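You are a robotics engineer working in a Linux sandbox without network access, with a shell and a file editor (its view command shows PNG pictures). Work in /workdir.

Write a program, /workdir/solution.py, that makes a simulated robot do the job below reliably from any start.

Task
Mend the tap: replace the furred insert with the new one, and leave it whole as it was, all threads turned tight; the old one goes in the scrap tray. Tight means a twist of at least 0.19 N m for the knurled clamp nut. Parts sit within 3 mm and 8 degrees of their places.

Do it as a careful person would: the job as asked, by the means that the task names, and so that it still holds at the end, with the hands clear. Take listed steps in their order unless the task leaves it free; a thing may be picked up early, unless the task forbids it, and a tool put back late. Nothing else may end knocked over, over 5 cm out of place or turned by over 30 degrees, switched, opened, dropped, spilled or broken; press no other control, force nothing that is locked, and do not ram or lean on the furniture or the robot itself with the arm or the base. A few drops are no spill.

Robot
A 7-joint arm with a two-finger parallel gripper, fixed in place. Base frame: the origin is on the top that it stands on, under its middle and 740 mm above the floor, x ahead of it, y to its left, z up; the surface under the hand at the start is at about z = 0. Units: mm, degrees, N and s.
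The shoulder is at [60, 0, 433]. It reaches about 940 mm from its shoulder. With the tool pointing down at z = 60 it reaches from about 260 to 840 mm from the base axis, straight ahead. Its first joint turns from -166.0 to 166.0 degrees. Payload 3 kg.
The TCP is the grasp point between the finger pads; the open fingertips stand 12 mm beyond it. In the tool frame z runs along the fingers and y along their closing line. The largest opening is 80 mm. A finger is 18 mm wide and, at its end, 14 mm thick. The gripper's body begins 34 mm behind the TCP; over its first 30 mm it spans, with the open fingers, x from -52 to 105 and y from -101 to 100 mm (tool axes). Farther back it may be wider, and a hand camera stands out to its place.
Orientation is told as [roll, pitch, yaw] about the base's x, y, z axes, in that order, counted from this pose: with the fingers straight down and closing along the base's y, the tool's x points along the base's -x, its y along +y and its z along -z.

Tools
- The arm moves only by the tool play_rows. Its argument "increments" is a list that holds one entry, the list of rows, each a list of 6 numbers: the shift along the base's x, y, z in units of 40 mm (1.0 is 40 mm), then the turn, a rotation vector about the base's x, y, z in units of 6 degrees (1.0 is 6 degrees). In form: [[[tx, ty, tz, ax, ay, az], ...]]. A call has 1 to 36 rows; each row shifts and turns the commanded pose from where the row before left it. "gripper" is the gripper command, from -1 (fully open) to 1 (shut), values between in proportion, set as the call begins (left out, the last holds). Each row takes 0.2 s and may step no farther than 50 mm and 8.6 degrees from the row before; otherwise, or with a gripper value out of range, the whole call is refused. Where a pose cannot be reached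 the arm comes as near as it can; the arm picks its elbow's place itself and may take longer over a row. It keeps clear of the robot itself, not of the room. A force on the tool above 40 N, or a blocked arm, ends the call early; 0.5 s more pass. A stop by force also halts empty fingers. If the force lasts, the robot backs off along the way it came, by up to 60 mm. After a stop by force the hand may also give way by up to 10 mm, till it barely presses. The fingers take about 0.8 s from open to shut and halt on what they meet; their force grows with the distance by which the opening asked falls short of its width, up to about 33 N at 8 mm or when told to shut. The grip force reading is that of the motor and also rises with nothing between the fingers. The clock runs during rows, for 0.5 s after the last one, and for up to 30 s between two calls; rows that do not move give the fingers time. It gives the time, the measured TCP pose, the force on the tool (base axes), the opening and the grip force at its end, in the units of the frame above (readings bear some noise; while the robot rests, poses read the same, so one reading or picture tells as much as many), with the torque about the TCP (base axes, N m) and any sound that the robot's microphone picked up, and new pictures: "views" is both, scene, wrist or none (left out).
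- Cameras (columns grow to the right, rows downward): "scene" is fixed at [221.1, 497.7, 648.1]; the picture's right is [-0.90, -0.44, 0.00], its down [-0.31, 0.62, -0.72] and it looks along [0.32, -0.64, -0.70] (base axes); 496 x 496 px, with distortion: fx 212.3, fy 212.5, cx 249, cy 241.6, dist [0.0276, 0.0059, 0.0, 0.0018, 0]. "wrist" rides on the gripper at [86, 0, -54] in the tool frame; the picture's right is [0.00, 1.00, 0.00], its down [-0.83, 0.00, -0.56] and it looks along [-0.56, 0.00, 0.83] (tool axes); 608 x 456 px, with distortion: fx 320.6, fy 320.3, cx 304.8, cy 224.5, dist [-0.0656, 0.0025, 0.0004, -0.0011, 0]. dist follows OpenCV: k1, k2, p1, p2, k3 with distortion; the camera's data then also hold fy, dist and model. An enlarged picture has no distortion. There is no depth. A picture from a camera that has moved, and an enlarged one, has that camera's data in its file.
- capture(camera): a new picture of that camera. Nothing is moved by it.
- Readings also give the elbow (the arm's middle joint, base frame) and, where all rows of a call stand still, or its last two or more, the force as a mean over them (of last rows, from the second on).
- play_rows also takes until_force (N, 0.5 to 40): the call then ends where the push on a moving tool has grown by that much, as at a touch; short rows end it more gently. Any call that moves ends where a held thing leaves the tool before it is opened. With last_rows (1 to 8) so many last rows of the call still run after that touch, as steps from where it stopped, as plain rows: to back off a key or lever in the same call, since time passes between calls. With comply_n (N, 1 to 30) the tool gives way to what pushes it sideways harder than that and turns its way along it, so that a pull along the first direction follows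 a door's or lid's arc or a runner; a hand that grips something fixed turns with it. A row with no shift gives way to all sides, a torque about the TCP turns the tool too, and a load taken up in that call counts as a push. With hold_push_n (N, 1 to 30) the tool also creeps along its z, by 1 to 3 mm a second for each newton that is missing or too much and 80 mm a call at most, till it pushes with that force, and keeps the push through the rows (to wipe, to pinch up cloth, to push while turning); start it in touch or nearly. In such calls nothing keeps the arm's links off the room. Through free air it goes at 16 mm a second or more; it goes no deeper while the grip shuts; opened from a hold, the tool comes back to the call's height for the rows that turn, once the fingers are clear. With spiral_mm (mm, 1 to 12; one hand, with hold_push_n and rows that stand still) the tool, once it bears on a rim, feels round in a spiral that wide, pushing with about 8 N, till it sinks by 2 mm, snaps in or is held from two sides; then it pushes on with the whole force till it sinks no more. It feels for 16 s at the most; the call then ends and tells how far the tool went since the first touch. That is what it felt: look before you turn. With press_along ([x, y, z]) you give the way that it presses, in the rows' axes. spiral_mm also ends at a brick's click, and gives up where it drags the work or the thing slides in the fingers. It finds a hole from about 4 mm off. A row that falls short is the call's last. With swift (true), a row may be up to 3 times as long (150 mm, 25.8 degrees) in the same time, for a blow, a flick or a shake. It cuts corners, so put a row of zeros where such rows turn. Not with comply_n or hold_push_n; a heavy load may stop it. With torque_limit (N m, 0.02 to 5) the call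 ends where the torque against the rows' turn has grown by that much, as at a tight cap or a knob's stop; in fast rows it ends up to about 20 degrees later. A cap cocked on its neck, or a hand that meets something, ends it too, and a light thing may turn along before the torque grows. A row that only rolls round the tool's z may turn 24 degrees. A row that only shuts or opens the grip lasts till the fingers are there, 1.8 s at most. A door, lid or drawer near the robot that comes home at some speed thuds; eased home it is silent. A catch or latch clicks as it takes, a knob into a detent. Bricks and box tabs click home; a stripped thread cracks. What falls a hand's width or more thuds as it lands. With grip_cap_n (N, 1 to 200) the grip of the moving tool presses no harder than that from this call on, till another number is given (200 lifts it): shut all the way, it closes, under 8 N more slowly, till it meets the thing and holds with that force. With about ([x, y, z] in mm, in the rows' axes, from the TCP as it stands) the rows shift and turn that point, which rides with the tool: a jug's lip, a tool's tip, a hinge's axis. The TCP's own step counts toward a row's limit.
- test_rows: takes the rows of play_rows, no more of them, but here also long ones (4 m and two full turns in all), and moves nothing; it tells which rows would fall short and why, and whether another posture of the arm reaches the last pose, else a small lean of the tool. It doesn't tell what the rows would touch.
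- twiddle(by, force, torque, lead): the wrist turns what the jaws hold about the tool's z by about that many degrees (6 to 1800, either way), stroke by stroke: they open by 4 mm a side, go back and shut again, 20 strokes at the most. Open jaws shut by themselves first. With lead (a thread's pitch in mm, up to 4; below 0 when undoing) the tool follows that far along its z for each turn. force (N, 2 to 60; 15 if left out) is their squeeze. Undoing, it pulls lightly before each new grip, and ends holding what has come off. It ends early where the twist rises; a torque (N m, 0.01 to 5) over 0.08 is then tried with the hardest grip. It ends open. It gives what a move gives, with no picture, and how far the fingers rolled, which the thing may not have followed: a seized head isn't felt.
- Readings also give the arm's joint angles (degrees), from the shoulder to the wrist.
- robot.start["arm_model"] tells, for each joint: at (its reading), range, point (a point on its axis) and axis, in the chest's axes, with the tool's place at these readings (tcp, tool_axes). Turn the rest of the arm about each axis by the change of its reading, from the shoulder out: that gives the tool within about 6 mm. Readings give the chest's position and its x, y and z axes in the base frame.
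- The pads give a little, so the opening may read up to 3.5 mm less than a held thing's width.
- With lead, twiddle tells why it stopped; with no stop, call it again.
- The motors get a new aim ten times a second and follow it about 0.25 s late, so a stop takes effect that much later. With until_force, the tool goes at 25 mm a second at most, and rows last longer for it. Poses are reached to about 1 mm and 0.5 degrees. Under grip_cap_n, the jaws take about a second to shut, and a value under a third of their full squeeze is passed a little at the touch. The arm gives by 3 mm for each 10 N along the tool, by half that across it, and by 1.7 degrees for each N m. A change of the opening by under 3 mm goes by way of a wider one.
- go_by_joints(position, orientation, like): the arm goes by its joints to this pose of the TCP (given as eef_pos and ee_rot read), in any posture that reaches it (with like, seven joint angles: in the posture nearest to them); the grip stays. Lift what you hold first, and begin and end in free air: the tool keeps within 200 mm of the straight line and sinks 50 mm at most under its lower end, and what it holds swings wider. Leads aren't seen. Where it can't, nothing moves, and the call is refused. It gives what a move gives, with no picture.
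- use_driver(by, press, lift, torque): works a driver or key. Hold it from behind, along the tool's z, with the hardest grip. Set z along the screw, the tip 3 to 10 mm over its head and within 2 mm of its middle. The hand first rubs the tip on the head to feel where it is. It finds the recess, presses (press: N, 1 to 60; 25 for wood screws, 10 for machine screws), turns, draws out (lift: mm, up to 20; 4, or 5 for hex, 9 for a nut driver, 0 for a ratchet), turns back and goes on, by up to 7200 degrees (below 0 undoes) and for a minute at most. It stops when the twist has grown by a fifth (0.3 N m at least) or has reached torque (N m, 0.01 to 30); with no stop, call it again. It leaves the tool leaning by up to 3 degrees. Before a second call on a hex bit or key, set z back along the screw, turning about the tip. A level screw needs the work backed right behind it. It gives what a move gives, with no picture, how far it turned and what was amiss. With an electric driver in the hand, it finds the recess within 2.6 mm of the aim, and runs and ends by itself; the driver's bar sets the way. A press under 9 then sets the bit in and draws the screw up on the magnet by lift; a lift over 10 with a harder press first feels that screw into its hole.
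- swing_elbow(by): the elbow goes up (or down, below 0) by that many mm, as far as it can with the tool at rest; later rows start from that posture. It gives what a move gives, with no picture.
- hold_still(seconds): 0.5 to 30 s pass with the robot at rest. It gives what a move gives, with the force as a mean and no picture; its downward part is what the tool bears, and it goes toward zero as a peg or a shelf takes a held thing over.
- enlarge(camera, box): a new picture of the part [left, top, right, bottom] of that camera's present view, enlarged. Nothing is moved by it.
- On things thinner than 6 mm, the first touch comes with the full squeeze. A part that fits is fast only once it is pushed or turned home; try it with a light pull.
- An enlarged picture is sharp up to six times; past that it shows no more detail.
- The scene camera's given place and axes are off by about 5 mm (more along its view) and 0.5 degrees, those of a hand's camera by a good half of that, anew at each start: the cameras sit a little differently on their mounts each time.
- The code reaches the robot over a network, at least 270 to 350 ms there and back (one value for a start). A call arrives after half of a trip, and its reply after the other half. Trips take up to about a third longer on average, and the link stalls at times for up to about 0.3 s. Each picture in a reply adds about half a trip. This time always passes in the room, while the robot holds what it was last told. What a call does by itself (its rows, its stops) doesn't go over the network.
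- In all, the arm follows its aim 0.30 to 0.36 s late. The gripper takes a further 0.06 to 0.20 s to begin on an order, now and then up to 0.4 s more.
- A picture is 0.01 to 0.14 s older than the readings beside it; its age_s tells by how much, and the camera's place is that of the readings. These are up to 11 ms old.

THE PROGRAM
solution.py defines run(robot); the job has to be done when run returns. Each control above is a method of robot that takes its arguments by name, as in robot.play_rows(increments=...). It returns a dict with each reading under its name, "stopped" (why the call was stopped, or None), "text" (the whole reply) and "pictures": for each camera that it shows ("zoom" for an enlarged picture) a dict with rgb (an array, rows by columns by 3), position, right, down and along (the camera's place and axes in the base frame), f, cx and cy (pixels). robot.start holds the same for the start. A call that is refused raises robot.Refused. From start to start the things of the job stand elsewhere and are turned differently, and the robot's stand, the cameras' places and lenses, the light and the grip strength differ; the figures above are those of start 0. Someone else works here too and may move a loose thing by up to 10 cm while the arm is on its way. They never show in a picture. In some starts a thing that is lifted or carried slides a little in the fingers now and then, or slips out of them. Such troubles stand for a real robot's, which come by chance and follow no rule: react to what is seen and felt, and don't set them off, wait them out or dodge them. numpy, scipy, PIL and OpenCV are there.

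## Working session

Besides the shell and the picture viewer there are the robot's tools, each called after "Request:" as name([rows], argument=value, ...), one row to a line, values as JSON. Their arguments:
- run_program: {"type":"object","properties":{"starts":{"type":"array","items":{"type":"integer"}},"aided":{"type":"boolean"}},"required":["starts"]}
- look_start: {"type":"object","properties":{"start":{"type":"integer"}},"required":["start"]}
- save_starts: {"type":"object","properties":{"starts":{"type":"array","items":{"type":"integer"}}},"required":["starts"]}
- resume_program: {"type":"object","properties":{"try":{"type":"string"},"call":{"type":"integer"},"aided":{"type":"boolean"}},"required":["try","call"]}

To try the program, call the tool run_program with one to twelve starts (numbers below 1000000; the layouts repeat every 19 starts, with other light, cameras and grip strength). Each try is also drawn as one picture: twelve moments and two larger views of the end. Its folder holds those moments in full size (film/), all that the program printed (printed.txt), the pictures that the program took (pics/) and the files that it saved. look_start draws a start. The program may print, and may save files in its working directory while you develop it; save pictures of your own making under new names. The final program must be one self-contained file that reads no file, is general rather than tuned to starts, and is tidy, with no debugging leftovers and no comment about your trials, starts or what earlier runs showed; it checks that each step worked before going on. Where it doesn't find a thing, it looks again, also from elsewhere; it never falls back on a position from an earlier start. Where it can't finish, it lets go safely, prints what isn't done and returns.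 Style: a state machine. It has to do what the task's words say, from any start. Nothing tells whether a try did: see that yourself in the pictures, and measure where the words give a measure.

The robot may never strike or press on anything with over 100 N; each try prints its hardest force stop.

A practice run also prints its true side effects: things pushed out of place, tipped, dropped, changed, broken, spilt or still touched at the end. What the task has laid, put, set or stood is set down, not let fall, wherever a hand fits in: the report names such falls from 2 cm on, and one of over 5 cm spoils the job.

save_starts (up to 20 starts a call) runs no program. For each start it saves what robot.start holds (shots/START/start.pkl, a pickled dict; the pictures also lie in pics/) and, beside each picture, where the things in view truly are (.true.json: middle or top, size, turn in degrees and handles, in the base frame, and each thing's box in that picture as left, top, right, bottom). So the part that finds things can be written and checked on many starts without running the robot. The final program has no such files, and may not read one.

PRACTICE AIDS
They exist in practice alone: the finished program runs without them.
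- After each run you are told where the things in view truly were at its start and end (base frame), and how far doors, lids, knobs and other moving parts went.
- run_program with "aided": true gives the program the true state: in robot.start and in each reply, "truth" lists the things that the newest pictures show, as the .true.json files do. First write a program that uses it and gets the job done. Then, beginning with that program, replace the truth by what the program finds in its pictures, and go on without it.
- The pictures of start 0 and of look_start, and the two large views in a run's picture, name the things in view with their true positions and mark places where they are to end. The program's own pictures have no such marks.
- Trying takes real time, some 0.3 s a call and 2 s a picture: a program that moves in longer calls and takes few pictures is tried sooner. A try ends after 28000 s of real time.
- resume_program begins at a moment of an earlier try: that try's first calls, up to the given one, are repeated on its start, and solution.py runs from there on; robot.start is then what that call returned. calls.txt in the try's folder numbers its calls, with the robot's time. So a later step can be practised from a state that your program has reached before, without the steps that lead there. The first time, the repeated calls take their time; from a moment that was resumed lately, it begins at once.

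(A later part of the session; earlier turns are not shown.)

```bash
cd /workdir && cat src/e_bench.py
```

```text
# ---------------------------------------------------------------- room to move

HAND_BOXES = [((-52, -101, -150), (40, 101, -34)), ((0, -60, -150), (112, 60, -34)),
              ((-60, -60, -290), (60, 60, -150))]
WRIST_BOX = [((-250, -100, -72), (40, 100, 300))]
CLUTTER_HEIGHT = 300.0
STAND_RADIUS, STAND_HEIGHT = 300.0, 110.0   # the robot's own stand
HOVER = 65.0
STOOP = 27.0   # the most that the hand can lean to its camera's side, down at the table


def gap_to(boxes, frame, points):
    """The least distance from boxes in a frame to the points; below 0 if some lie inside."""
    local = apply(inv(frame), points)
    gaps = []
    for low, high in boxes:
        outside = np.maximum(low - local, local - high)
        gaps.append(norm(np.maximum(outside, 0), axis=1) + np.minimum(outside.max(1), 0))
    return np.min(gaps, initial=200.0)


def clearance(tool, opening, points, part=None, held=None):
    """The least distance from the hand and a held part to the points."""
    half = opening / 2
    fingers = [((-9, -half - 14, -5), (9, half + 14, 12)),
               ((-11, -half - 30, -34), (11, half + 30, -5))]
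    points = points[np.abs(points[:, :2] - tool[:2, 3]).max(1) < 200 + 200 * norm(tool[:2, 2])]
    return min(gap_to(HAND_BOXES + fingers, tool, points),
               gap_to(part.shape.boxes(), tool @ held, points) if part else np.inf)


def wrist_clearance(tool, points):
    place = apply(tool, (0, 0, -HAND_LENGTH))
    return gap_to(WRIST_BOX, pose(place, bearing(place)), points)


def fits_in(tool, opening, points, least):
    """Whether the arm can take a pose with some room left between it and the points."""
    return (in_reach(tool) and clearance(tool, opening, points) - 3 * strain(tool) >= least
            and wrist_clearance(tool, points) > -10)


class Bench:
    """What stands on the table, and the ways and poses that keep clear of it."""

    CELL, HALF = 5.0, 520.0

    def __init__(self, things):
        self.things = things
        self.tap = None
        self.clutter = np.zeros((0, 3))
        self.tried = []    # places that were chosen for parking
        self.barred = []   # poses that the hand could not get to

    def map_clutter(self, views):
        """Takes whatever is neither bare table nor a known thing to be a tall obstacle."""
        axis = np.arange(-self.HALF, self.HALF + 1, self.CELL)
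        self.grid = np.dstack(np.meshgrid(axis, axis, 0)) + self.tap[:3, 3]
        blocked = cluttered(views, self.grid)
        for placed, low, high in ((self.tap, (-90, -75), (165, 75)),
                                  (self.things.tray.pose, (-80, -70), (80, 70)),
                                  (self.things.new.pose, (-32, -32), (32, 32))):
            local = apply(inv(placed), self.grid)[..., :2]
            blocked &= ~((local > low) & (local < high)).all(2)
        blocked = ndimage.binary_opening(blocked, iterations=2)
        fields, _ = ndimage.label(~(blocked | ndimage.binary_closing(blocked, iterations=4)))
        blocked = fields != fields[len(axis) // 2, len(axis) // 2]
        self.room = ndimage.distance_transform_edt(~blocked) * self.CELL
        rim = self.grid[blocked & ~ndimage.binary_erosion(blocked, border_value=1)][::2]
        walls = np.vstack([rim + [0, 0, z] for z in np.arange(CLUTTER_HEIGHT, 0, -29)])
        by_stand = norm(walls[:, :2], axis=1) < STAND_RADIUS
        self.clutter = walls[~by_stand | (walls[:, 2] < STAND_HEIGHT)]

    def room_at(self, place):
        """How far a place on the table is from the clutter."""
        cell = (place[1::-1] - self.grid[0, 0, 1::-1]) / self.CELL
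        return ndimage.map_coordinates(self.room, cell[:, None], order=0)[0]

    def ground_at(self, place):
        """The pose under a place, on the table or on the tap's plate."""
        x, y, _ = apply(inv(self.tap), place)
        return pose((*place[:2], 7.5 * (-73 < x < 134 and abs(y) < 59)))

    def open_spot(self, place):
        """The nearest place over which the hand can turn round without meeting the clutter."""
        spots = self.grid[self.room >= min(135, self.room.max())][:, :2]
        return spots[norm(spots - place[:2], axis=1).argmin()]

    def is_open(self, thing, placed):
        """Whether a thing could be at a pose: on the tap, or on the table where nothing else is."""
        middle = np.r_[thing.middle(placed)[:2], 25]
        gaps = [gap_to(PLATE.boxes(), self.tap, [middle])]
        gaps += [gap_to(other.shape.boxes(), other.pose, [middle])
                 for other in self.things.all if other is not thing]
        return placed[2, 3] > 80 or (min(gaps) > 8 and self.room_at(middle) > 5
                                     and norm(middle) < 880)

    def masked(self, views, sought):
        """The views without the edges of the things on the table that are not sought."""
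        known = [(thing.shape, thing.pose) for thing in self.things.all
                 if thing is not sought and not self.on_tap(thing)]
        for view, (shape, placed) in product(views, known + [(PLATE + SPOUT, self.tap)]):
            view.ignore(shape, placed)
        return views

    def solids(self, without=None):
        """Points all over the tap and the loose things."""
        points = [apply(thing.pose, thing.shape.outline()) for thing in self.things.all
                  if thing.pose is not None and thing is not without]
        if self.tap is not None:
            points.append(apply(self.tap, BODY.outline()))
        return np.vstack(points + [np.zeros((0, 3))])

    def on_tap(self, part):
        return apart(part.pose, self.tap) < 25 and part.pose[2, 3] > 80

    def is_seated(self, part):
        return self.on_tap(part) and part.pose[2, 3] < part.seat + 4

    def is_under_spout(self, part):
        x, y, z = apply(inv(self.tap) @ part.pose, part.shape.outline()).T
        return np.any((20 < x) & (x < 132) & (np.abs(y) < 19) & (z < 60))

    def in_tray(self, part):
        x, y, z = apply(inv(self.things.tray.pose), part.middle(part.pose))
        return abs(x) < 50 and abs(y) < 40 and z < 26

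    def route(self, arm, goal, opening):
        """The corners of the lowest way up, across and down that keeps clear of everything."""
        solids = self.solids(arm.part)

        def gaps(poses, points):
            return [clearance(tool, opening, points, arm.part, arm.held) for tool in poses]

        lowest = max(arm.aim[2, 3], goal[2, 3])
        for z in np.arange(lowest, max(lowest + 1, CLUTTER_HEIGHT + 130), 12):
            ends = [within_reach(raised(tool, z - tool[2, 3])) for tool in (arm.aim, goal)]
            across = [within_reach(tool) for tool in between(*ends, np.linspace(0, 1, 20))]
            beside = np.minimum(gaps(across, self.clutter),
                                [wrist_clearance(tool, self.clutter) for tool in across])
            if (min(gaps(across, solids)) > 14
                    and min(beside) > min(14, beside[0] - 5, beside[-1] - 5)):
                break
        return [end for end, tool in zip(ends, (arm.aim, goal)) if z > tool[2, 3] + 1] + [goal]

    def leeway(self, tool, opening, solids, enough):
        """How well the hand keeps clear; the clutter counts less, as it is mapped too large."""
        return (min(clearance(tool, opening, solids), enough)
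                + 0.5 * min(clearance(tool, opening, self.clutter) - enough, 0))

    def upright_grips(self, part, leans):
        """(merit, pose) pairs for taking a standing part from above."""
        stand, turns = part.pose, [(turn, 0) for turn in range(0, 360, 15)]
        if self.is_seated(part):
            stand = pose((*part.pose[:2, 3], part.seat), yaw_of(part.pose))
        if part.handle:
            square = min((0, 180), key=lambda turn: abs(
                twist_of(self.tap @ pose(yaw=turn) @ DOWN) - MIDDLE_TWIST))
            skews = (0,) if self.on_tap(part) else (0, -15, 15, -30, 30)
            turns = [(square + skew, abs(skew)) for skew in skews]
        for lean, (turn, skew) in product(leans, turns):
            grip = pose((0, 0, part.grip), turn, lean) @ DOWN
            stranded = part.keeps_turn and not in_reach(part.fitted(self.tap) @ grip)
            yield -0.1 * abs(lean) - 0.4 * skew - 8 * stranded, stand @ grip

    @staticmethod
    def fallen_grips(part, leans):
        """(merit, pose) pairs for taking a fallen part; a stoop is always toward its top."""
        x, y, z = part.pose[:3, 2]
        top = math.degrees(math.atan2(y, x))
        waist = apply(part.pose, (0, 0, part.waist))
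        heel = min(22, 57 * (waist[2] - 8) / (part.width / 2 + 27))
        turns, heels = [top + 180] + [top] * (STOOP not in leans), (0, heel, -heel)
        if z < -0.7:
            waist = apply(part.pose, (0, 0, part.crown - part.waist - 5))
            turns, heels = range(0, 360, 15), (0,)
        for turn, lean, heel in product(turns, leans, heels):
            tool = pose(waist, turn, roll=heel) @ DOWN @ pose(pitch=-lean)
            yield -0.3 * abs(lean - leans[0]) - 0.4 * abs(heel), tool @ pose((0, 0, -7))

    @staticmethod
    def lever_grips(part, spot):
        """(merit, pose) pairs for taking the fallen lever from above at a spot of it."""
        x, y, z = apply(part.pose, spot)
        for turn in (0, 180):
            yield 0, pose((x, y, max(z + 5, 14)), yaw_of(part.pose) + turn) @ DOWN

    def grips(self, part):
        """The sets of grips on a part, the best first, each with the room that it needs.

        The second set is for where the hand is short of room.
        """
        if part.stands:
            return [(self.upright_grips(part, (0,)), 8),
                    (self.upright_grips(part, (0, -15, 15, -22, 22, -28, 28)), -3)]
        if part.handle:
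            return [(self.lever_grips(part, HANDLE_END), 8),
                    (self.lever_grips(part, (0, 0, part.waist)), 2)]
        return [(self.fallen_grips(part, (STOOP,)), 5), (self.fallen_grips(part, (0, 20, -25)), 2)]

    def is_untried(self, tool):
        """Whether a pose differs from those that the hand has failed to get to."""
        changes = (steps_through([tool, other])[0] for other in self.barred)
        return all(norm(change[:3]) > 20 or norm(change[3:]) > 35 for change in changes)

    def grasp(self, part, arm):
        """The pose in which to take a part."""
        on_tap = self.on_tap(part)
        solids, opening = np.zeros((0, 3)) if on_tap else self.solids(part), part.width + 26
        for grips, least in self.grips(part):
            options = [(tool, merit + self.leeway(tool, opening, solids, 25) - 3 * strain(tool)
                        - 0.04 * abs(twist_of(tool) - MIDDLE_TWIST)
                        - 0.02 * abs(twist_of(tool) - twist_of(arm.aim)))
                       for merit, tool in grips
                       if fits_in(tool, opening, solids, least) and (on_tap or self.is_untried(tool))]
            if options:
                return arm.first_in_reach(options)
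        raise HemmedIn(f"the hand has no room at the {part.name}")

    @staticmethod
    def pushes(part, way):
        """(merit, pose) pairs for the shut fingers behind a part; it had better not roll or turn."""
        frame = pose(part.middle(part.pose)[:2], way)
        body = apply(part.pose, part.shape.outline())
        x, y, z = apply(inv(frame), body).T
        rolling = 0 if part.handle else abs(part.pose[:3, 2] @ frame[:3, 1])
        for aside, twist, lean in product((0, 0.8 * y.min(), 0.8 * y.max()), range(-75, 170, 15),
                                          (0, -STOOP, 35)):
            tips = (x[np.abs(y - aside) < 20].min() - 20, aside,
                    z.min() + 0.4 * np.ptp(z) + abs(lean) / 7)
            tool = upright(apply(frame, tips), twist) @ pose(pitch=lean) @ pose((0, 0, -12))
            if clearance(tool, 0, body) > 1:
                skew = abs(wrap(yaw_of(tool) - way, 180))
                yield -30 * rolling - 12 * bool(aside) - 0.2 * abs(lean) - 0.05 * skew, tool

    def sweep(self, part):
        """The start and end of the push that brings a part farthest into the open."""
        solids = self.solids(part)
        standing = solids[solids[:, 2] > 9]
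        options = []
        for way in range(0, 360, 15):
            shifts = [pose(length * heading(way)) for length in range(0, 181, 20)]
            room = np.array([min(gap_to(part.shape.boxes(), placed, standing),
                                 2 * self.room_at(placed[:, 3]),
                                 2 * (270 - abs(norm(placed[:2, 3]) - 560)))
                             for placed in shifts @ part.pose])
            gains = 0.5 * (room - room[0]) - 2 * np.arange(len(shifts))
            gains = gains[np.minimum.accumulate(room) > min(5, room[0] - 8)]
            for merit, start in self.pushes(part, way) if gains.max() > 0 else ():
                track = list(takewhile(lambda tool: fits_in(tool, 0, solids, 1),
                                       shifts[:len(gains)] @ start))
                if len(track) > 2 and self.is_untried(start):
                    last = 2 + gains[2:len(track)].argmax()
                    free = min(self.leeway(track[i], 0, solids, 10) for i in (0, last))
                    options.append((start, track[last], merit + free + gains[last]))
        if not options:
            raise HemmedIn(f"the hand has no room to push the {part.name}")
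        return ranked(options)[0][:2]

    @staticmethod
    def fitting(part, held, target, twist):
        """The tool's pose that puts a held part at a pose in the tap, nearest to a twist."""
        options = []
        for turn in range(0, 360, max(part.period, 180) if part.period else 5):
            tool = target @ pose(yaw=turn) @ inv(held)
            cost = abs(wrap(turn)) if part.keeps_turn else abs(twist_of(tool) - twist)
            options.append((cost + 500 * (not in_reach(tool)), tool))
        return min(options, key=lambda option: option[0])[1]

    def parking(self, part, arm):
        """The tool's pose that puts the held part on free table, out of later steps' way."""
        for _ in range(8):
            tool = self.free_stand(part, arm)
            self.tried.append(part.middle(tool @ arm.held)[:2])
            if arm.reaches(tool):
                return tool
        raise Setback(f"no free place for the {part.name} is within reach")

    @staticmethod
    def laying(part, arm):
        """The hand's lean for putting the held part down, and the twists to try with it.

        The hand cannot lean far enough to stand a fallen part quite upright, so the part is let go
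        on the edge of its foot and rocks the rest of the way. One that was taken upright across
        its side, or on its head, is laid so that the hand can stoop toward its top next time.
        """
        twists = sorted(range(-30, 151, 30), key=lambda twist: abs(twist - twist_of(arm.aim)))
        if part.handle and abs(arm.held[2, 0]) > 0.7:
            hand = moved_to(pose(pitch=-52) @ inv(arm.held), (0, 0, 0))
            return pose(yaw=-yaw_of(hand @ DOWN)) @ hand, twists
        x, _, z = (arm.held @ inv(part.rest))[:3, 2]
        slant = math.degrees(math.atan2(x, -z))
        if part.handle and tilt_of(arm.held @ DOWN) > 45:
            lean = 0
        elif not -45 < slant < 82:
            lean = slant - 102 if 140 < slant < 165 else 0
            twists += [-55, -75]
        else:
            sway = 0.55 * math.degrees(math.atan2(2 * part.radius, part.height))
            lean = min(slant, max(slant - sway, 34))
            if lean > 12:
                twists.sort(key=lambda twist: abs(twist - 10))
        return DOWN @ pose(pitch=lean), twists

    def is_handy(self, part, placed, obstacles):
        """Whether a part that is let go at a pose will be open to the best kind of grip."""
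        grips, least = self.grips(replace(part, pose=part.settled(placed)))[0]
        return any(strain(tool) < 2 and fits_in(tool, part.width + 26, obstacles, least + 8)
                   for merit, tool in grips if merit == 0)

    def free_places(self, part, farthest, margin):
        """Places on the table that keep a margin from everything, the nearest to the tap first."""
        places = self.grid[::3, ::3][self.room[::3, ::3] > 60]
        spread, way = norm(places, axis=1), norm(places - self.tap[:3, 3], axis=1)
        free = (370 < spread) & (spread < 740) & (125 < way) & (way < farthest)
        for spot in self.tried:
            free &= norm(places[:, :2] - spot, axis=1) > 35
        for other in self.things.all:
            if other is not part and not self.on_tap(other):
                least = other.extent + part.extent + 2 * margin
                if other in (self.things.new, self.things.tray) and part.height > 40:
                    least = max(least, 120 + part.extent + margin)
                free &= norm(places[:, :2] - other.pose[:2, 3], axis=1) > least
        return (place for place in places[free][way[free].argsort()]
                if wrist_clearance(upright(place, 0), self.clutter) >= margin)

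    def free_stand(self, part, arm):
        hand, twists = self.laying(part, arm)
        lying = hand @ arm.held
        offset = np.r_[part.middle(lying)[:2], apply(lying, part.shape.outline())[:, 2].min()]
        solids = self.solids(part)
        obstacles = np.vstack([solids, self.clutter])
        for farthest, margin, choosy in ((260, 26, True), (300, 18, True), (340, 12, True),
                                         (500, 12, False)):
            for place, twist in product(self.free_places(part, farthest, margin), twists):
                tool = pose(place, bearing(place) + twist) @ pose(-offset) @ hand
                if (strain(tool) < 2 and fits_in(tool, 0, solids, 0)
                        and clearance(tool, arm.opening + 26, obstacles, part, arm.held) > margin
                        and (not choosy or self.is_handy(part, tool @ arm.held, obstacles))):
                    return tool
        raise Setback(f"there is no free place for the {part.name}")

    def scrapping(self, part, arm):
        """The tool's pose that stands the held part in the tray, as near its middle as it can."""
        solids, tray = self.solids(part), self.things.tray.pose
        lean_axis = np.r_[heading(bearing(tray[:, 3]) - 90), 0]
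        stands = []
        for lean in (0, 8, 16, 24) if norm(tray[:2, 3]) > 600 else (0,):
            lift = TRAY_FLOOR + part.radius * math.sin(math.radians(lean))
            for x, y in np.mgrid[-32:33:8, -24:25:8].reshape(2, -1).T:
                stand = nudge(np.r_[apply(tray, (x, y, lift)), lean * lean_axis])
                if shortfall(stand @ inv(arm.held)) == 0:
                    stands.append((0.15 * math.hypot(x, y) + 0.3 * lean, stand))
        options = []
        for cost, stand in sorted(stands, key=lambda option: option[0])[:42:2]:
            tools = [stand @ pose(yaw=turn) @ inv(arm.held) for turn in range(0, 360, 15)]
            options += [(tool, self.leeway(tool, part.width + 12, solids, 15) - cost
                         - 0.02 * abs(twist_of(tool) - MIDDLE_TWIST))
                        for tool in tools if in_reach(tool)]
        return arm.first_in_reach(options)
```

```bash
cd /workdir && cat src/f_job.py
```

```text
# ---------------------------------------------------------------- the job

STROKE = (-70.0, 170.0)   # the hand's twist at the two ends of a stroke on the nut
TIGHT, FIRM = 0.21, 0.29   # N m: enough for the nut, and the most that is asked of it
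FIT_TURNS = (0, 0, 4, -4, 8, -8)
SWING_LAG = 28   # how far short of plumb the pinched lever hangs
MOST_TRIES = 12


class Job:
    """A state machine: each state is a method that gives the next one, or None at the end.

    Each step takes one part (look, grasp, lift), delivers it (park, scrap or fit) and checks it.
    """

    def __init__(self, robot):
        self.refusal = robot.Refused
        self.arm = Arm(robot)
        self.things = things = Things()
        self.bench = Bench(things)
        self.steps = ([(part, self.park) for part in things.stack] + [(things.old, self.scrap)]
                      + [(part, self.fit) for part in [things.new] + things.stack[::-1]])
        self.home = self.arm.tool[:2, 3]
        self.views = []
        self.guide = None        # where the thing stands that the next part must slip over
        self.nut_is_on = True
        self.tries = self.misfits = 0

    @property
    def part(self):
        return self.steps[0][0]

    @property
    def deliver(self):
        return self.steps[0][1]

    def run(self):
        state = self.survey
        while state:
            try:
                state = state()
            except (Setback, self.refusal) as trouble:
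                print(f"Setback: {trouble}")
                self.tries += 1
                state = self.remedy(state, trouble)

    def remedy(self, state, trouble):
        """The state that follows a setback."""
        endings = {self.give_up: self.release, self.release: self.finish, self.finish: None}
        if state in endings:
            return endings[state]
        if self.tries >= MOST_TRIES:
            return self.give_up
        if isinstance(trouble, HemmedIn) and state != self.shove:
            return self.shove
        return self.after_slip if isinstance(trouble, Slipped) else self.back_off

    # ------------------------------------------------------------ moves that states share

    def travel(self, goal, opening=None):
        """Goes clear of everything to a pose; warily if a setback leads into a tight spot."""
        arm, bench = self.arm, self.bench
        width = arm.opening if opening is None else opening
        obstacles = np.vstack([bench.solids(self.part), bench.clutter])
        wary = self.tries > 0 and clearance(goal, width, obstacles) < 12
        arm.move(*bench.route(arm, goal, width), opening=opening, wary=wary)

    def limber(self, most=35):
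        """Straightens the arm, high over the tap, if its posture has drifted."""
        if self.arm.drift() > most:
            high = upright(apply(self.bench.tap, (0, 0, 390)), MIDDLE_TWIST)
            with suppress(OutOfReach):
                self.travel(high)
            if self.arm.tool[2, 3] > 150:
                self.arm.straighten(high)

    def hover(self, place, z, opening=None):
        """Brings the upright hand over a place, with the arm in its plain posture."""
        self.limber()
        self.travel(upright((*place[:2], z), twist_of(self.arm.aim)), opening)

    def head_for(self, tool, height, opening):
        """Goes to a height over a pose, which counts as barred till the hand has got there."""
        self.bench.barred.append(tool)
        if tilt_of(tool @ DOWN) > 12:
            self.limber(12)
        self.travel(raised(tool, height), opening)

    def confirm(self, part):
        """Looks closely whether a part stands where it is thought to, and notes its pose."""
        self.travel(raised(self.bench.grasp(part, self.arm), HOVER), WIDE_OPEN)
        found = locate(part, self.arm.look_at(part, part.pose, 14), part.pose, 14)
        if found is not None:
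            part.pose = found
        return found is not None

    def sightings(self, thing):
        """Poses that a thing may have, as seen from above its last place and round the tap."""
        tap = self.bench.tap[:2, 3]
        away = thing.pose[:2, 3] - tap
        vantages = [tap + away * min(1, 280 / (norm(away) + 1))]
        vantages += [tap + 140 * heading(turn) for turn in (0, 120, 240)]
        seen = []
        for vantage in map(self.bench.open_spot, vantages):
            self.hover(vantage, 350)
            guesses = [pose(vantage) @ rest for rest in thing.rests(1)]
            views = self.bench.masked(self.arm.look_round(), thing)
            places = candidates(thing, views, guesses, 330, partial(self.bench.is_open, thing))
            fresh = (place for place in places
                     if all(norm(thing.middle(place) - middle) > 22 for middle in seen))
            for place in islice(fresh, 2):
                seen.append(thing.middle(place))
                yield place

    def inspect(self, part, sighting):
        """Looks at a spot from four sides; gives the part's pose if it is there in any way."""
        arm, bench = self.arm, self.bench
        middle = part.middle(sighting)
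        if sighting[2, 3] > 80:
            vantage, z, likeness = middle[:2], 290, 0.5
            guesses = [raised(bench.tap, foot) for foot in np.arange(part.seat, part.mouth + 4, 6)]
        else:
            vantage = bench.open_spot(middle)
            z, likeness = 230 + norm(vantage - middle[:2]) / 2, 0.42
            guesses = [bench.ground_at(middle) @ rest for rest in part.rests(4)]
        self.hover(vantage, z, WIDE_OPEN)
        frame = pose(middle - (0, 0, part.height / 2), yaw_of(sighting))
        views = bench.masked(arm.look_round(lambda: arm.look_at(part, frame, 40)), part)
        return identify(part, views, guesses, partial(bench.is_open, part), likeness)

    def set_down(self, tool):
        """Lowers the held part until the surface bears it, and lets go."""
        arm, part, z = self.arm, self.part, tool[2, 3]
        borne = arm.feel(z - 10, 4, slow=18 if part.stands else 30)
        if part.stands and (not borne or abs(arm.tool[2, 3] - z) > 15):
            raise Setback(f"the {part.name} did not come to rest where it should")
        arm.let_go(12 if part is self.things.old else 24)

    def empty_hand(self):
        """Lowers whatever the fingers still pinch until it is borne, lets go and backs away."""
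        arm = self.arm
        arm.part = None
        arm.follow([arm.aim] * 3)
        if arm.opening > 3:
            arm.feel(14, 4, step=3)
        arm.follow([arm.aim], opening=arm.span + 26)
        arm.feel(arm.aim[2, 3] + 50, 15)

    def grip_nut(self, twist, squeeze):
        """Winds the open hand back round the nut and grips it."""
        arm, nut = self.arm, self.things.nut
        nut.pose = raised(self.bench.tap, nut.seat)
        arm.spin(twist)
        arm.ease(upright(apply(nut.pose, (0, 0, nut.grip + 0.7)), twist))
        arm.shut_on(nut, squeeze)

    def nip_up(self):
        """Turns the nut on by small steps; gives the twist that it bears in the last of them."""
        torques = []
        while len(torques) < 3 or (len(torques) < 8 and np.mean(torques[-3:]) < FIRM):
            self.arm.spin(twist_of(self.arm.aim) - 2.5)
            torques.append(self.arm.torque)
        return np.mean(torques[-3:])

    # ------------------------------------------------------------ states

    def survey(self):
        """Finds the tap, the tray, the new insert and the free table."""
        arm, things, bench = self.arm, self.things, self.bench
        vantage = self.home + 130 * heading(100 * self.tries) * bool(self.tries)
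        arm.move(raised(arm.aim, 450 - arm.aim[2, 3]), upright((*vantage, 450), twist_of(arm.aim)),
                 wary=bool(self.tries))
        self.views += arm.look_round()
        for rank, (guess, _) in enumerate(find_taps(self.views, vantage, 560)):
            above = upright((*guess[:2, 3], 430), twist_of(arm.aim))
            if shortfall(above) == 0:
                arm.move(above, wary=bool(rank or self.tries))
                views = arm.look_round()
                tap, agreement = fit_tap(self.views + views, reconcile(views, guess[:2, 3]))
                if agreement > 0.44:
                    break
        else:
            raise Setback("the tap was not found")
        self.views += views
        arm.move(upright((*tap[:2, 3], 260), twist_of(arm.aim)))
        near = arm.look_round()
        tap, _ = fit_tap(self.views + near, tap)
        arm.camera.table_colour = np.median(colours_on(views + near, tap, 160, 0), 0)
        for thing in (things.tray, things.new):
            places = candidates(thing, self.views + near, [pose(tap[:2, 3])], 480)
            if not places:
                raise Setback(f"the {thing.name} was not found")
            thing.pose = places[0]
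        for part in things.stack + [things.old]:
            part.pose = part.fitted(tap)
        bench.tap = tap
        bench.map_clutter(self.views)
        self.tries = 0
        return self.look

    def look(self):
        """Makes sure of the place of the step's part."""
        self.limber()
        if self.part is self.things.nut and self.nut_is_on:
            return self.find_axis
        return self.grasp if self.part.stands and self.confirm(self.part) else self.search

    def search(self):
        """Looks for a part that has been moved or has fallen: on the tap, then on the table."""
        part, tap = self.part, self.bench.tap
        likely = [part.fitted(tap)] if apart(part.pose, tap) < 100 else []
        for sighting in chain(likely, self.sightings(part)):
            found = self.inspect(part, sighting)
            if found is not None:
                part.pose = found
                return self.grasp
        self.tries += 4
        raise Setback(f"the {part.name} was not found")

    def grasp(self):
        """Takes the part, unless it has come to its place by itself."""
        arm, part, bench = self.arm, self.part, self.bench
        if (part is self.things.collar and bench.is_seated(part)
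                or part is self.things.old and bench.in_tray(part)):
            return self.advance
        tool = bench.grasp(part, arm)
        self.head_for(tool, 42, part.width + 26)
        arm.ease(raised(tool, 27))
        arm.feel(tool[2, 3], 10, step=4)
        if abs(arm.tool[2, 3] - tool[2, 3]) > 3:
            raise Setback(f"the hand met something on its way to the {part.name}")
        bench.barred.clear()
        by_handle = part.handle and apart(tool, part.pose) > part.handle
        arm.shut_on(part, LIGHT if by_handle else HARD)
        return self.dangle if by_handle else self.lift

    def shove(self):
        """Pushes a part with the shut fingers to where the hand has room to take it."""
        arm, part = self.arm, self.part
        start, end = self.bench.sweep(part)
        self.head_for(start, 170, None)
        arm.follow([arm.aim], opening=0)
        if not arm.follow(leg(arm.aim, start, 5), until_force=6):
            arm.follow(leg(arm.aim, end, 4), until_force=8)
            part.pose = pose((arm.tool - start)[:2, 3]) @ part.pose
        arm.move(raised(arm.aim, 120))
        return self.search

    def dangle(self):
        """Lets the fallen lever swing in a light pinch until it hangs along the fingers."""
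        arm = self.arm
        side = np.sign(arm.held[0, 3])
        pivot = pose(apply(arm.held, HANDLE_END))
        if arm.feel(150, 10):
            arm.let_go()
            raise Setback("the lever is caught")
        high = raised(arm.aim, 160)
        arm.move(high, high @ pose(pitch=side * SWING_LAG))
        arm.follow([arm.aim] * 2, opening=0, grip_cap_n=HARD)
        view = arm.look()
        swings = (pivot @ pose((0, 0, slide), pitch=-side * angle) @ inv(pivot)
                  for angle, slide in product(range(65, 116, 5), (3, 9, 15, 21)))
        seen, _ = ranked(refine(LEVER, [view], arm.tool @ swing @ arm.held, [2, 2, 2, 2, 2, 2])
                         for swing in swings)[0]
        arm.held = inv(arm.tool) @ seen
        return self.regrasp

    def find_axis(self):
        """Measures the tap's axis and the camera's error closely, on the nut."""
        arm, nut = self.arm, self.things.nut
        self.hover(self.bench.tap[:, 3], 215, WIDE_OPEN)
        nut.pose = nut.fitted(self.bench.tap)
        views = arm.look_round(lambda: arm.look_at(nut, nut.pose, 8))
        arm.camera.doubt(arm.camera.error)
        placed, agreement = refine(NUT + BOSS.raised(21).bare(), views, nut.pose,
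                                   [2, 2, 0, 0, 0, 0], (3, 2, 1.2, 0.8, 0.6), calibrate=True)
        if agreement > nut.likeness:
            self.bench.tap = moved_to(self.bench.tap, placed[:2, 3])
        elif not self.tries:
            raise Setback("the clamp nut was not seen on the tap")
        arm.ease(upright(apply(self.bench.tap, (0, 0, 180)), twist_of(arm.aim)), nut.width + 18)
        if arm.feel(nut.seat + nut.grip + 2, 10):
            raise Setback("the hand met something on its way to the clamp nut")
        return self.tighten if self.deliver == self.fit else self.unscrew

    def unscrew(self):
        """Turns the nut stroke by stroke until a light pull finds it free."""
        arm = self.arm
        for stroke in range(9):
            self.grip_nut(STROKE[0], HARD)
            arm.spin(STROKE[1], rise=1.2)
            if (stroke >= 4 or self.tries) and not arm.feel(arm.aim[2, 3] + 12, 10, step=2):
                self.nut_is_on = False
                return self.lift
            arm.let_go(15)
        raise Setback("the clamp nut did not come off")

    def lift(self):
        """Draws the held part out of the tap, or raises it off the table."""
        arm, part = self.arm, self.part
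        rise = max(25, (part.mouth + 10 - part.pose[2, 3]) * self.bench.on_tap(part))
        if arm.feel(arm.aim[2, 3] + rise, 15):
            self.nut_is_on |= part is self.things.nut and self.bench.on_tap(part)
            raise Setback(f"the {part.name} is caught")
        if part.handle and self.bench.is_under_spout(part):
            arm.move(pose(-90 * heading(yaw_of(part.pose))) @ arm.aim, wary=True)
        return self.carry

    def carry(self):
        return self.deliver if tilt_of(self.arm.held @ DOWN) < 10 else self.regrasp

    def park(self):
        part = self.part
        tool = self.bench.parking(part, self.arm)
        self.travel(raised(tool, 70))
        self.set_down(tool)
        self.bench.tried.clear()
        part.pose = part.settled(part.pose)
        return self.check

    def regrasp(self):
        """Puts a part that is held aslant on free table, to take it again in a better way."""
        self.arm.move(raised(self.arm.aim, max(0, 230 - self.arm.aim[2, 3])))
        self.park()
        drawn = self.arm.aim @ pose((0, 0, -35))
        self.arm.move(drawn, raised(drawn, 170))
        self.tries += 1
        return self.look if self.tries < MOST_TRIES else self.give_up

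    def scrap(self):
        """Makes sure of the tray's place and stands the furred insert in it."""
        arm, tray = self.arm, self.things.tray
        for guess in chain([tray.pose], self.sightings(tray)):
            tray.pose = guess
            self.travel(raised(self.bench.scrapping(self.part, arm), HOVER))
            found = locate(tray, arm.look(), guess, 20)
            if found is not None:
                break
        else:
            raise Setback("the scrap tray was not found")
        tray.pose = found
        tool = self.bench.scrapping(self.part, arm)
        self.travel(raised(tool, 45))
        arm.ease(raised(tool, 32))
        self.set_down(tool)
        self.part.pose = pose((*self.part.pose[:2, 3], TRAY_FLOOR), yaw_of(self.part.pose))
        return self.check

    def fit(self):
        """Sees how the part sits in the fingers, lines it up and pushes it home."""
        arm, part, bench = self.arm, self.part, self.bench
        attempt, crosswise = divmod(self.misfits, 2 if part.period == 90 else 1)
        turn = FIT_TURNS[attempt % len(FIT_TURNS)] * bool(part.period) + 90 * crosswise
        place = bench.tap[:2, 3] if self.guide is None or attempt % 2 else self.guide
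        target = pose((*place, part.seat), yaw_of(bench.tap) + turn)
        twist = (twist_of(arm.aim) + MIDDLE_TWIST) / 2
        twist = STROKE[1] if part is self.things.nut else twist
        lead = part.mouth - part.seat
        self.travel(raised(bench.fitting(part, arm.held, target, twist), lead + 16))
        seen = locate_held(part, arm.look_at(part, part.pose, 6), part.pose)
        if seen is not None:
            arm.held = inv(arm.tool) @ seen
        if tilt_of(arm.held @ DOWN) > 10:
            return self.regrasp
        tool = bench.fitting(part, arm.held, target, twist)
        arm.ease(raised(tool, lead + 4))
        if not self.push_home(tool[2, 3]):
            self.misfits += 1
            raise Setback(f"the {part.name} did not go home")
        if apart(arm.tool, tool) > 1.2:
            arm.follow([moved_to(arm.aim, tool[:2, 3])] * 2)
        part.pose = pose((*place, part.seat), yaw_of(part.pose)) @ part.sag
        if part is self.things.nut:
            return self.tighten
        arm.let_go()
        return self.check

    def push_home(self, z):
        """Pushes lightly, then a little harder, then feeling round; tells whether it is home."""
        arm = self.arm
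        for force, spiral in ((5, False), (10, False), (5, True)):
            if spiral:
                arm.follow([arm.aim] * 10, hold_push_n=6, spiral_mm=3)
            touched = arm.feel(z - 7, force, step=3)
            if touched and abs(arm.tool[2, 3] - z) < 2.5:
                return True
        return False

    def tighten(self):
        """Turns the nut on stroke by stroke until the wrist feels it tight."""
        arm, nut = self.arm, self.things.nut
        self.nut_is_on = True
        fast_strokes = 3 if arm.part is nut else 0
        for stroke in range(9):
            if arm.part is None:
                self.grip_nut(STROKE[1], GENTLE)
            rate = 22 if stroke < fast_strokes else 7.2
            stopped = arm.spin(STROKE[0], rise=-1.2, rate=rate, torque_limit=0.17)
            if (stopped or arm.torque > 0.15) and self.nip_up() >= TIGHT:
                arm.let_go()
                nut.pose = nut.fitted(self.bench.tap)
                return self.check
            arm.let_go(15)
        raise Setback("the clamp nut did not get tight")

    def check(self):
        """Backs away and makes sure that the part stays where it belongs."""
        arm, part, things = self.arm, self.part, self.things
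        arm.move(raised(arm.aim, HOVER))
        found = locate(part, arm.look_at(part, part.pose, 10), part.pose, 10)
        if found is None:
            raise Setback(f"the {part.name} is not seen where it was put")
        part.pose = found
        if self.deliver == self.fit:
            askew = abs(wrap(yaw_of(found) - yaw_of(self.bench.tap))) * (part is things.lever)
            if apart(found, self.bench.tap) > 2.5 or askew > 3:
                raise Setback(f"the {part.name} sits askew")
            self.guide = found[:2, 3] if part is things.new else None
            if part in (things.shroud, things.ring):
                view = arm.look_at(things.cartridge, things.cartridge.pose, 4)
                stem, _ = refine(STEM, [view], things.cartridge.pose, [1.5, 1.5, 0, 0, 0, 3])
                self.guide = stem[:2, 3]
        return self.advance

    def advance(self):
        self.steps.pop(0)
        self.tries = self.misfits = 0
        return self.look if self.steps else self.finish

    def back_off(self):
        """After a setback: comes clear and takes the step up again."""
        arm = self.arm
        if self.bench.tap is None:
            return self.survey
        if arm.part is self.things.nut and self.nut_is_on:
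            arm.let_go()
        with suppress(OutOfReach):
            if arm.part:
                self.lift()
            else:
                arm.feel(arm.aim[2, 3] + 50, 15)
        self.limber()
        return self.carry if arm.part else self.look

    def after_slip(self):
        """Opens the fingers and looks for the part that has left them.

        The cartridge may have lost its loose pressure ring, which then gets a step of its own.
        """
        part, things = self.part, self.things
        if part is things.cartridge and things.collar.pose is None:
            part.shape = CORE + COLLAR.raised(23.4).bare()
            things.collar.pose = things.collar.fitted(self.bench.tap)
            self.steps.insert(self.steps.index((things.nut, self.fit)), (things.collar, self.fit))
        self.empty_hand()
        return self.search

    def give_up(self):
        """Tells what is not done and stands down what is held."""
        verbs = {self.park: "take off", self.scrap: "scrap", self.fit: "fit"}
        print("Not done:", "; ".join(f"{verbs[how]} the {part.name}" for part, how in self.steps))
        if self.arm.part:
            self.lift()
            self.park()
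        return self.finish

    def release(self):
        self.empty_hand()
        return self.finish

    def finish(self):
        """Raises the hand clear of the work."""
        self.arm.move(raised(self.arm.aim, max(0, 340 - self.arm.aim[2, 3])))


def run(robot):
    Job(robot).run()
```

```bash
cd /workdir && cut -c1-330 runs/047_start100/log.txt | head -70
```

```text
== survey lever tries 0
1  n3  t 1.5 p [-205.2, 355.4, 450.1] e [0.2 0.1 0.1] r [0.0, 0.0, 0.0] F [0.2, -0.3, 0.6] Mz 0.02 w 80.1 f 0.1 j 68 -32 52 135 27 69 105  
2  n4  t 3.5 p [-205.7, 355.3, 450.2] e [-0.3  0.   0.2] r [0.1, 0.1, 36.9] F [-0.2, -0.2, -0.5] Mz 0.02 w 80.1 f 0.0 j 75 -28 47 135 22 67 72  
3    pic 000_survey_lever
4  n7  t 6.7 p [-205.0, 355.2, 450.3] e [ 0.4 -0.1  0.3] r [0.2, 0.2, 126.9] F [-0.7, 0.1, 0.5] Mz 0.0 w 80.1 f 0.1 j 82 -25 41 135 18 66 -15  
5    pic 001_survey_lever
6  n7  t 9.8 p [-205.1, 355.6, 449.9] e [ 0.3  0.3 -0.1] r [0.1, -0.1, -143.1] F [0.6, -0.4, -0.6] Mz 0.0 w 80.1 f 0.1 j 80 -26 42 135 19 66 -106  
7    pic 002_survey_lever
8  n7  t 12.8 p [-204.8, 355.4, 450.6] e [0.6 0.1 0.6] r [0.0, 0.1, -53.1] F [0.5, 0.0, 0.4] Mz 0.01 w 80.1 f 0.1 j 80 -26 42 135 19 66 -196  
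9    pic 003_survey_lever
10  n12  t 16.7 p [-168.6, 374.5, 446.8] e [-313.  -157.4   16.8] r [0.0, 0.1, -58.6] F [0.2, -0.7, -0.1] Mz -0.03 w 80.1 f 0.0 j 58 -37 56 135 32 71 -206  ["out of reach, approached as far as the arm can: row 3 (row 3: the arm would meet the robot's body; short by 36.0 mm and 5.0 degrees)"]
!! OutOfReach a pose was out of reach
   tap None tray None new None cam [0. 0. 0. 0. 0. 0.]  cpu 1.1
== back_off lever tries 1
== survey lever tries 1
11  n6 {'until_f': 8} t 18.3 p [-168.0, 374.9, 451.4] e [  60.  -108.4    1.4] r [0.0, 0.1, -58.6] F [-0.9, -0.4, 0.0] Mz -0.02 w 80.1 f 0.0 j 58 -37 55 135 32 71 -206  ["out of reach, approached as far as the arm can: row 3 (row 3: the arm would meet the robot's body; short by 21.0 mm and 0.0 degrees)"]
!! OutOfReach a pose was out of reach
   tap None tray None new None cam [0. 0. 0. 0. 0. 0.]  cpu 0.0
== back_off lever tries 2
== survey lever tries 2
12  n9 {'until_f': 8} t 26.9 p [-327.7, 311.8, 448.8] e [-0.1  1.  -1.2] r [0.0, -0.1, -38.8] F [0.6, -0.4, -0.2] Mz -0.03 w 80.1 f 0.0 j 75 -20 61 126 19 66 -195  
13  n3  t 28.5 p [-327.8, 312.2, 449.7] e [-0.2  1.4 -0.3] r [-0.1, -0.1, -38.8] F [0.0, -0.2, 0.1] Mz -0.03 w 80.1 f 0.0 j 76 -20 60 126 19 66 -195  
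14    pic 004_survey_lever
15  n7  t 31.8 p [-327.2, 311.4, 449.2] e [ 0.4  0.6 -0.8] r [-0.1, 0.0, -129.0] F [-0.5, 0.2, -0.1] Mz -0.02 w 80.1 f 0.1 j 60 -37 70 124 36 73 -117  
16    pic 005_survey_lever
17  n7  t 34.9 p [-326.8, 311.5, 449.3] e [ 0.8  0.7 -0.7] r [-0.2, -0.2, 141.2] F [0.2, 0.1, 0.1] Mz -0.02 w 80.1 f 0.0 j 50 -56 71 123 51 85 -38  
18    pic 006_survey_lever
19  n7  t 38.0 p [-327.4, 310.6, 449.8] e [ 0.2 -0.2 -0.2] r [-0.3, -0.2, 51.2] F [-0.4, 0.0, 1.2] Mz -0.03 w 80.1 f 0.1 j 43 -71 68 121 62 98 45  
20    pic 007_survey_lever
21  n15 {'until_f': 8} t 52.8 p [-72.4, 432.6, 438.8] e [-212.7 -101.7    8.8] r [0.1, 0.1, 17.2] F [-0.9, -0.5, 0.1] Mz 0.01 w 80.1 f 0.0 j 9 -85 62 129 68 108 38  ["out of reach, approached as far as the arm can: row 9 (row 9: the arm would meet the robot's body; short by 39.0 mm and 5.0 degrees)"]
!! OutOfReach a pose was out of reach
   tap None tray None new None cam [0. 0. 0. 0. 0. 0.]  cpu 1.3
== back_off lever tries 3
== survey lever tries 3
22  n10 {'until_f': 8} t 58.7 p [-112.5, 329.1, 451.2] e [27.9 86.4  1.2] r [0.1, 0.0, 27.5] F [-0.5, 0.2, -0.3] Mz 0.01 w 80.1 f 0.1 j 32 -84 56 141 59 105 38  ["out of reach, approached as far as the arm can: row 7 (row 7: the arm would meet the robot's body; short by 24.0 mm and 3.0 degrees)"]
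!! OutOfReach a pose was out of reach
   tap None tray None new None cam [0. 0. 0. 0. 0. 0.]  cpu 0.0
== back_off lever tries 4
== survey lever tries 4
23  n6 {'until_f': 8} t 64.6 p [-105.1, 439.3, 450.3] e [0.7 0.4 0.3] r [0.1, -0.1, 20.7] F [-0.6, 0.2, -0.1] Mz 0.0 w 80.1 f 0.2 j 14 -76 65 125 63 101 42  
24  n3  t 66.3 p [-105.5, 440.3, 450.4] e [0.3 1.4 0.4] r [0.1, -0.1, 20.7] F [-0.6, -0.3, 0.6] Mz -0.01 w 80.1 f 0.0 j 14 -76 65 125 63 101 42  
25    pic 008_survey_lever
26  n7  t 69.6 p [-105.2, 439.8, 450.3] e [0.6 0.9 0.3] r [0.0, -0.3, 110.9] F [0.9, -0.2, 0.1] Mz -0.01 w 80.1 f 0.1 j 15 -75 65 126 63 101 -48  
27    pic 009_survey_lever
28  n7  t 72.7 p [-105.0, 439.5, 450.4] e [0.8 0.6 0.4] r [-0.1, -0.2, -159.2] F [0.5, 0.1, 0.0] Mz 0.01 w 80.1 f 0.1 j 14 -75 65 125 63 101 -138  
29    pic 010_survey_lever
30  n7  t 75.6 p [-105.2, 440.3, 450.4] e [0.6 1.4 0.4] r [-0.2, -0.2, -88.4] F [-0.5, -0.5, 0.1] Mz 0.01 w 80.1 f 0.1 j 14 -76 65 125 63 102 -209  ["out of reach, approached as far as the arm can: row 6 (row 6: the arm would meet the robot's body; short by 0.0 mm and 4.0 degrees)"]
!! OutOfReach a pose was out of reach
   tap None tray None new None cam [0. 0. 0. 0. 0. 0.]  cpu 0.2
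== back_off lever tries 5
== survey lever tries 5
31  n10 {'until_f': 8} t 85.0 p [-304.7, 439.2, 451.3] e [0.3 0.3 1.3] r [-0.2, -0.2, -69.4] F [0.7, -0.4, 0.3] Mz -0.01 w 80.1 f 0.1 j 18 -75 71 106 70 104 -203  
32  n3  t 86.9 p [-305.2, 438.9, 451.0] e [-0.2  0.   1. ] r [0.2, -0.1, -50.4] F [0.0, 0.3, -0.1] Mz 0.01 w 80.1 f 0.1 j 27 -41 86 109 42 79 -208  
33    pic 011_survey_lever
34  n7  t 89.9 p [-304.2, 438.4, 450.5] e [ 0.8 -0.5  0.5] r [0.1, 0.2, -140.4] F [0.0, 0.2, 0.4] Mz -0.02 w 80.1 f 0.0 j 24 -55 80 108 54 87 -125  
35    pic 012_survey_lever
36  n7  t 93.3 p [-305.1, 438.7, 450.2] e [-0.1 -0.2  0.2] r [-0.2, 0.1, 129.5] F [-0.2, -0.3, 0.1] Mz -0.02 w 80.1 f 0.2 j 21 -67 75 106 64 97 -40  
37    pic 013_survey_lever
38  n7  t 96.3 p [-304.6, 439.2, 449.8] e [ 0.4  0.3 -0.2] r [0.1, 0.2, 39.5] F [-0.3, -0.7, -0.9] Mz -0.01 w 80.1 f 0.1 j 18 -77 70 106 71 105 47  
39    pic 014_survey_lever
40  n14 {'until_f': 8} t 112.0 p [1.7, 505.0, 437.1] e [-137.7  -29.5    7.1] r [0.2, 0.0, 6.2] F [-0.1, 0.4, 0.3] Mz -0.01 w 80.1 f 0.1 j -7 -82 66 119 71 106 43  ["out of reach, approached as far as the arm can: row 10 (row 10: the arm would meet the robot's body; short by 26.0 mm and 3.0 degrees)"]
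!! OutOfReach a pose was out of reach
   tap None tray None new None cam [0. 0. 0. 0. 0. 0.]  cpu 1.4
== back_off lever tries 6
== survey lever tries 6
41  n14 {'until_f': 8} t 113.2 p [1.9, 504.8, 439.1] e [272.3 262.1 -10.9] r [0.2, 0.0, 6.2] F [-0.7, 0.3, -0.1] Mz -0.02 w 80.1 f 0.0 j -7 -82 66 119 70 106 43  ["out of reach, approached as far as the arm can: row 1 (row 1: the arm would meet the robot's body; short by 4.0 mm and 0.0 degrees)"]
!! OutOfReach a pose was out of reach
   tap None tray None new None cam [0. 0. 0. 0. 0. 0.]  cpu 0.0
== back_off lever tries 7
== survey lever tries 7
```

```bash
cd /workdir && for s in 93 99; do echo "--- $s"; grep -n -B9 -A6 '^!!' runs/047_start$s/log.txt | cut -c1-260; done
```

```text
--- 93
250-    locate clamp nut guess (683.6 -282.7 0.0 y17.8 t0.0) -> (683.0 -283.0 0.0 y17.8 t0.0) [0.93, 0.12, 0.93] 
251-== grasp clamp nut tries 0
252-    grasp pose (683.0 -283.0 56.5 y17.8 t0.0) twist 42 room 82
253-195  n4 {'gripper': -0.84} t 399.4 p [684.9, -284.7, 97.3] e [ 1.9 -1.7 -1.2] r [0.0, -0.1, 17.8] F [1.0, 0.0, -0.2] Mz -0.02 w 74.0 f 0.0 j -26 52 2 90 -3 37 -41  
254-196  n5  t 401.4 p [683.9, -283.5, 81.9] e [ 0.9 -0.5 -1.6] r [0.0, -0.1, 17.8] F [0.0, -0.1, -0.3] Mz -0.01 w 74.0 f 0.1 j -26 54 2 90 -3 36 -41  
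255-197  n3  t 403.0 p [682.8, -283.2, 83.5] e [-0.2 -0.2  0. ] r [0.0, -0.1, 17.8] F [-0.4, 0.2, 0.2] Mz -0.04 w 74.0 f 0.0 j -26 54 2 90 -3 36 -41  
256-198  n8 {'until_f': 10} t 405.7 p [683.4, -283.0, 56.0] e [ 0.4  0.1 -0.5] r [0.0, -0.1, 17.8] F [-1.2, 0.0, 0.9] Mz 0.0 w 74.0 f 0.0 j -26 58 2 88 -3 34 -41  
257-199  n1 {'grip_ca': 200, 'gripper': 1.0} t 407.7 p [683.4, -283.2, 56.2] e [ 0.4 -0.1 -0.3] r [0.0, -0.1, 17.8] F [0.3, -0.2, -0.5] Mz -0.02 w 0.2 f 27.1 j -26 58 2 88 -3 34 -41  
258-200  n1 {'gripper': -0.84} t 409.9 p [683.4, -283.2, 56.1] e [ 0.4 -0.1 -0.4] r [0.0, -0.1, 17.8] F [0.7, -0.2, 0.9] Mz -0.04 w 73.4 f 0.1 j -26 58 2 88 -3 34 -41  
259:!! Setback the fingers did not close on the clamp nut
260-== back_off clamp nut tries 1
261-201  n11 {'until_f': 15} t 413.1 p [682.9, -282.9, 105.7] e [-0.1  0.2 -0.8] r [0.0, -0.1, 17.8] F [-0.9, -0.1, -0.4] Mz 0.01 w 73.4 f 0.0 j -26 51 2 92 -3 37 -41  
262-== look clamp nut tries 1
263-    grasp pose (683.0 -283.0 56.5 y17.8 t0.0) twist 42 room 82
264-203  n4 {'gripper': -1.0} t 415.4 p [682.5, -283.9, 120.7] e [-0.5 -0.9 -0.8] r [0.0, -0.1, 17.8] F [0.2, 0.4, 0.0] Mz 0.01 w 80.0 f 0.0 j -26 49 2 92 -3 38 -41  
265-204    pic 035_look_nutz
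--- 99
308-243    pic 037_look_shroudz
309-    locate shroud guess (408.2 -604.0 0.0 y-119.9 t0.0) -> (408.9 -605.0 0.0 y-119.9 t0.0) [0.92, 0.12, 0.92] 
310-== grasp shroud tries 0
311-    grasp pose (408.9 -605.0 63.0 y45.1 t0.0) twist 105 room 32
312-245  n4 {'gripper': -1.0} t 503.4 p [409.0, -605.2, 105.3] e [ 0.1 -0.2  0.3] r [-0.1, -0.2, 45.5] F [0.1, 1.4, 1.5] Mz -0.01 w 79.7 f 0.1 j -55 53 -5 87 7 40 -110  
313-246  n5  t 505.4 p [409.0, -605.0, 89.2] e [ 0.1  0.  -0.8] r [0.0, -0.2, 45.5] F [0.0, 0.0, 0.0] Mz 0.02 w 79.7 f 0.2 j -56 56 -5 86 7 39 -110  
314-247  n8 {'until_f': 10} t 508.0 p [409.0, -605.7, 62.8] e [ 0.1 -0.7 -0.2] r [0.0, -0.2, 45.5] F [-0.5, -0.1, 0.8] Mz -0.06 w 79.7 f 0.1 j -56 59 -5 84 7 37 -110  
315-248  n1 {'grip_ca': 200, 'gripper': 1.0} t 510.0 p [409.0, -605.7, 62.9] e [ 0.1 -0.7 -0.1] r [-0.1, -0.2, 45.5] F [0.0, 0.0, -0.2] Mz -0.02 w 0.2 f 16.1 j -56 59 -5 84 7 37 -110  
316-249  n1 {'gripper': -1.0} t 511.9 p [409.0, -605.7, 62.8] e [ 0.1 -0.7 -0.2] r [-0.1, -0.2, 45.5] F [0.9, -1.3, 0.2] Mz -0.02 w 79.9 f 0.1 j -56 59 -5 84 7 37 -110  
317:!! Setback the fingers did not close on the shroud
318-== back_off shroud tries 1
319-250  n11 {'until_f': 15} t 515.1 p [409.3, -604.7, 112.1] e [ 0.4  0.3 -0.9] r [0.0, -0.2, 45.5] F [0.7, -0.6, -0.4] Mz 0.03 w 79.9 f 0.1 j -56 53 -5 88 7 40 -109  
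320-== look shroud tries 1
321-    grasp pose (408.9 -605.0 63.0 y45.1 t0.0) twist 105 room 32
322-252  n4 {'gripper': -1.0} t 517.3 p [408.8, -605.3, 128.2] e [-0.1 -0.3  0.2] r [-0.1, -0.2, 45.5] F [-0.2, 0.3, 0.3] Mz -0.02 w 79.9 f 0.1 j -54 51 -7 88 8 41 -110  
323-253    pic 038_look_shroudz
```

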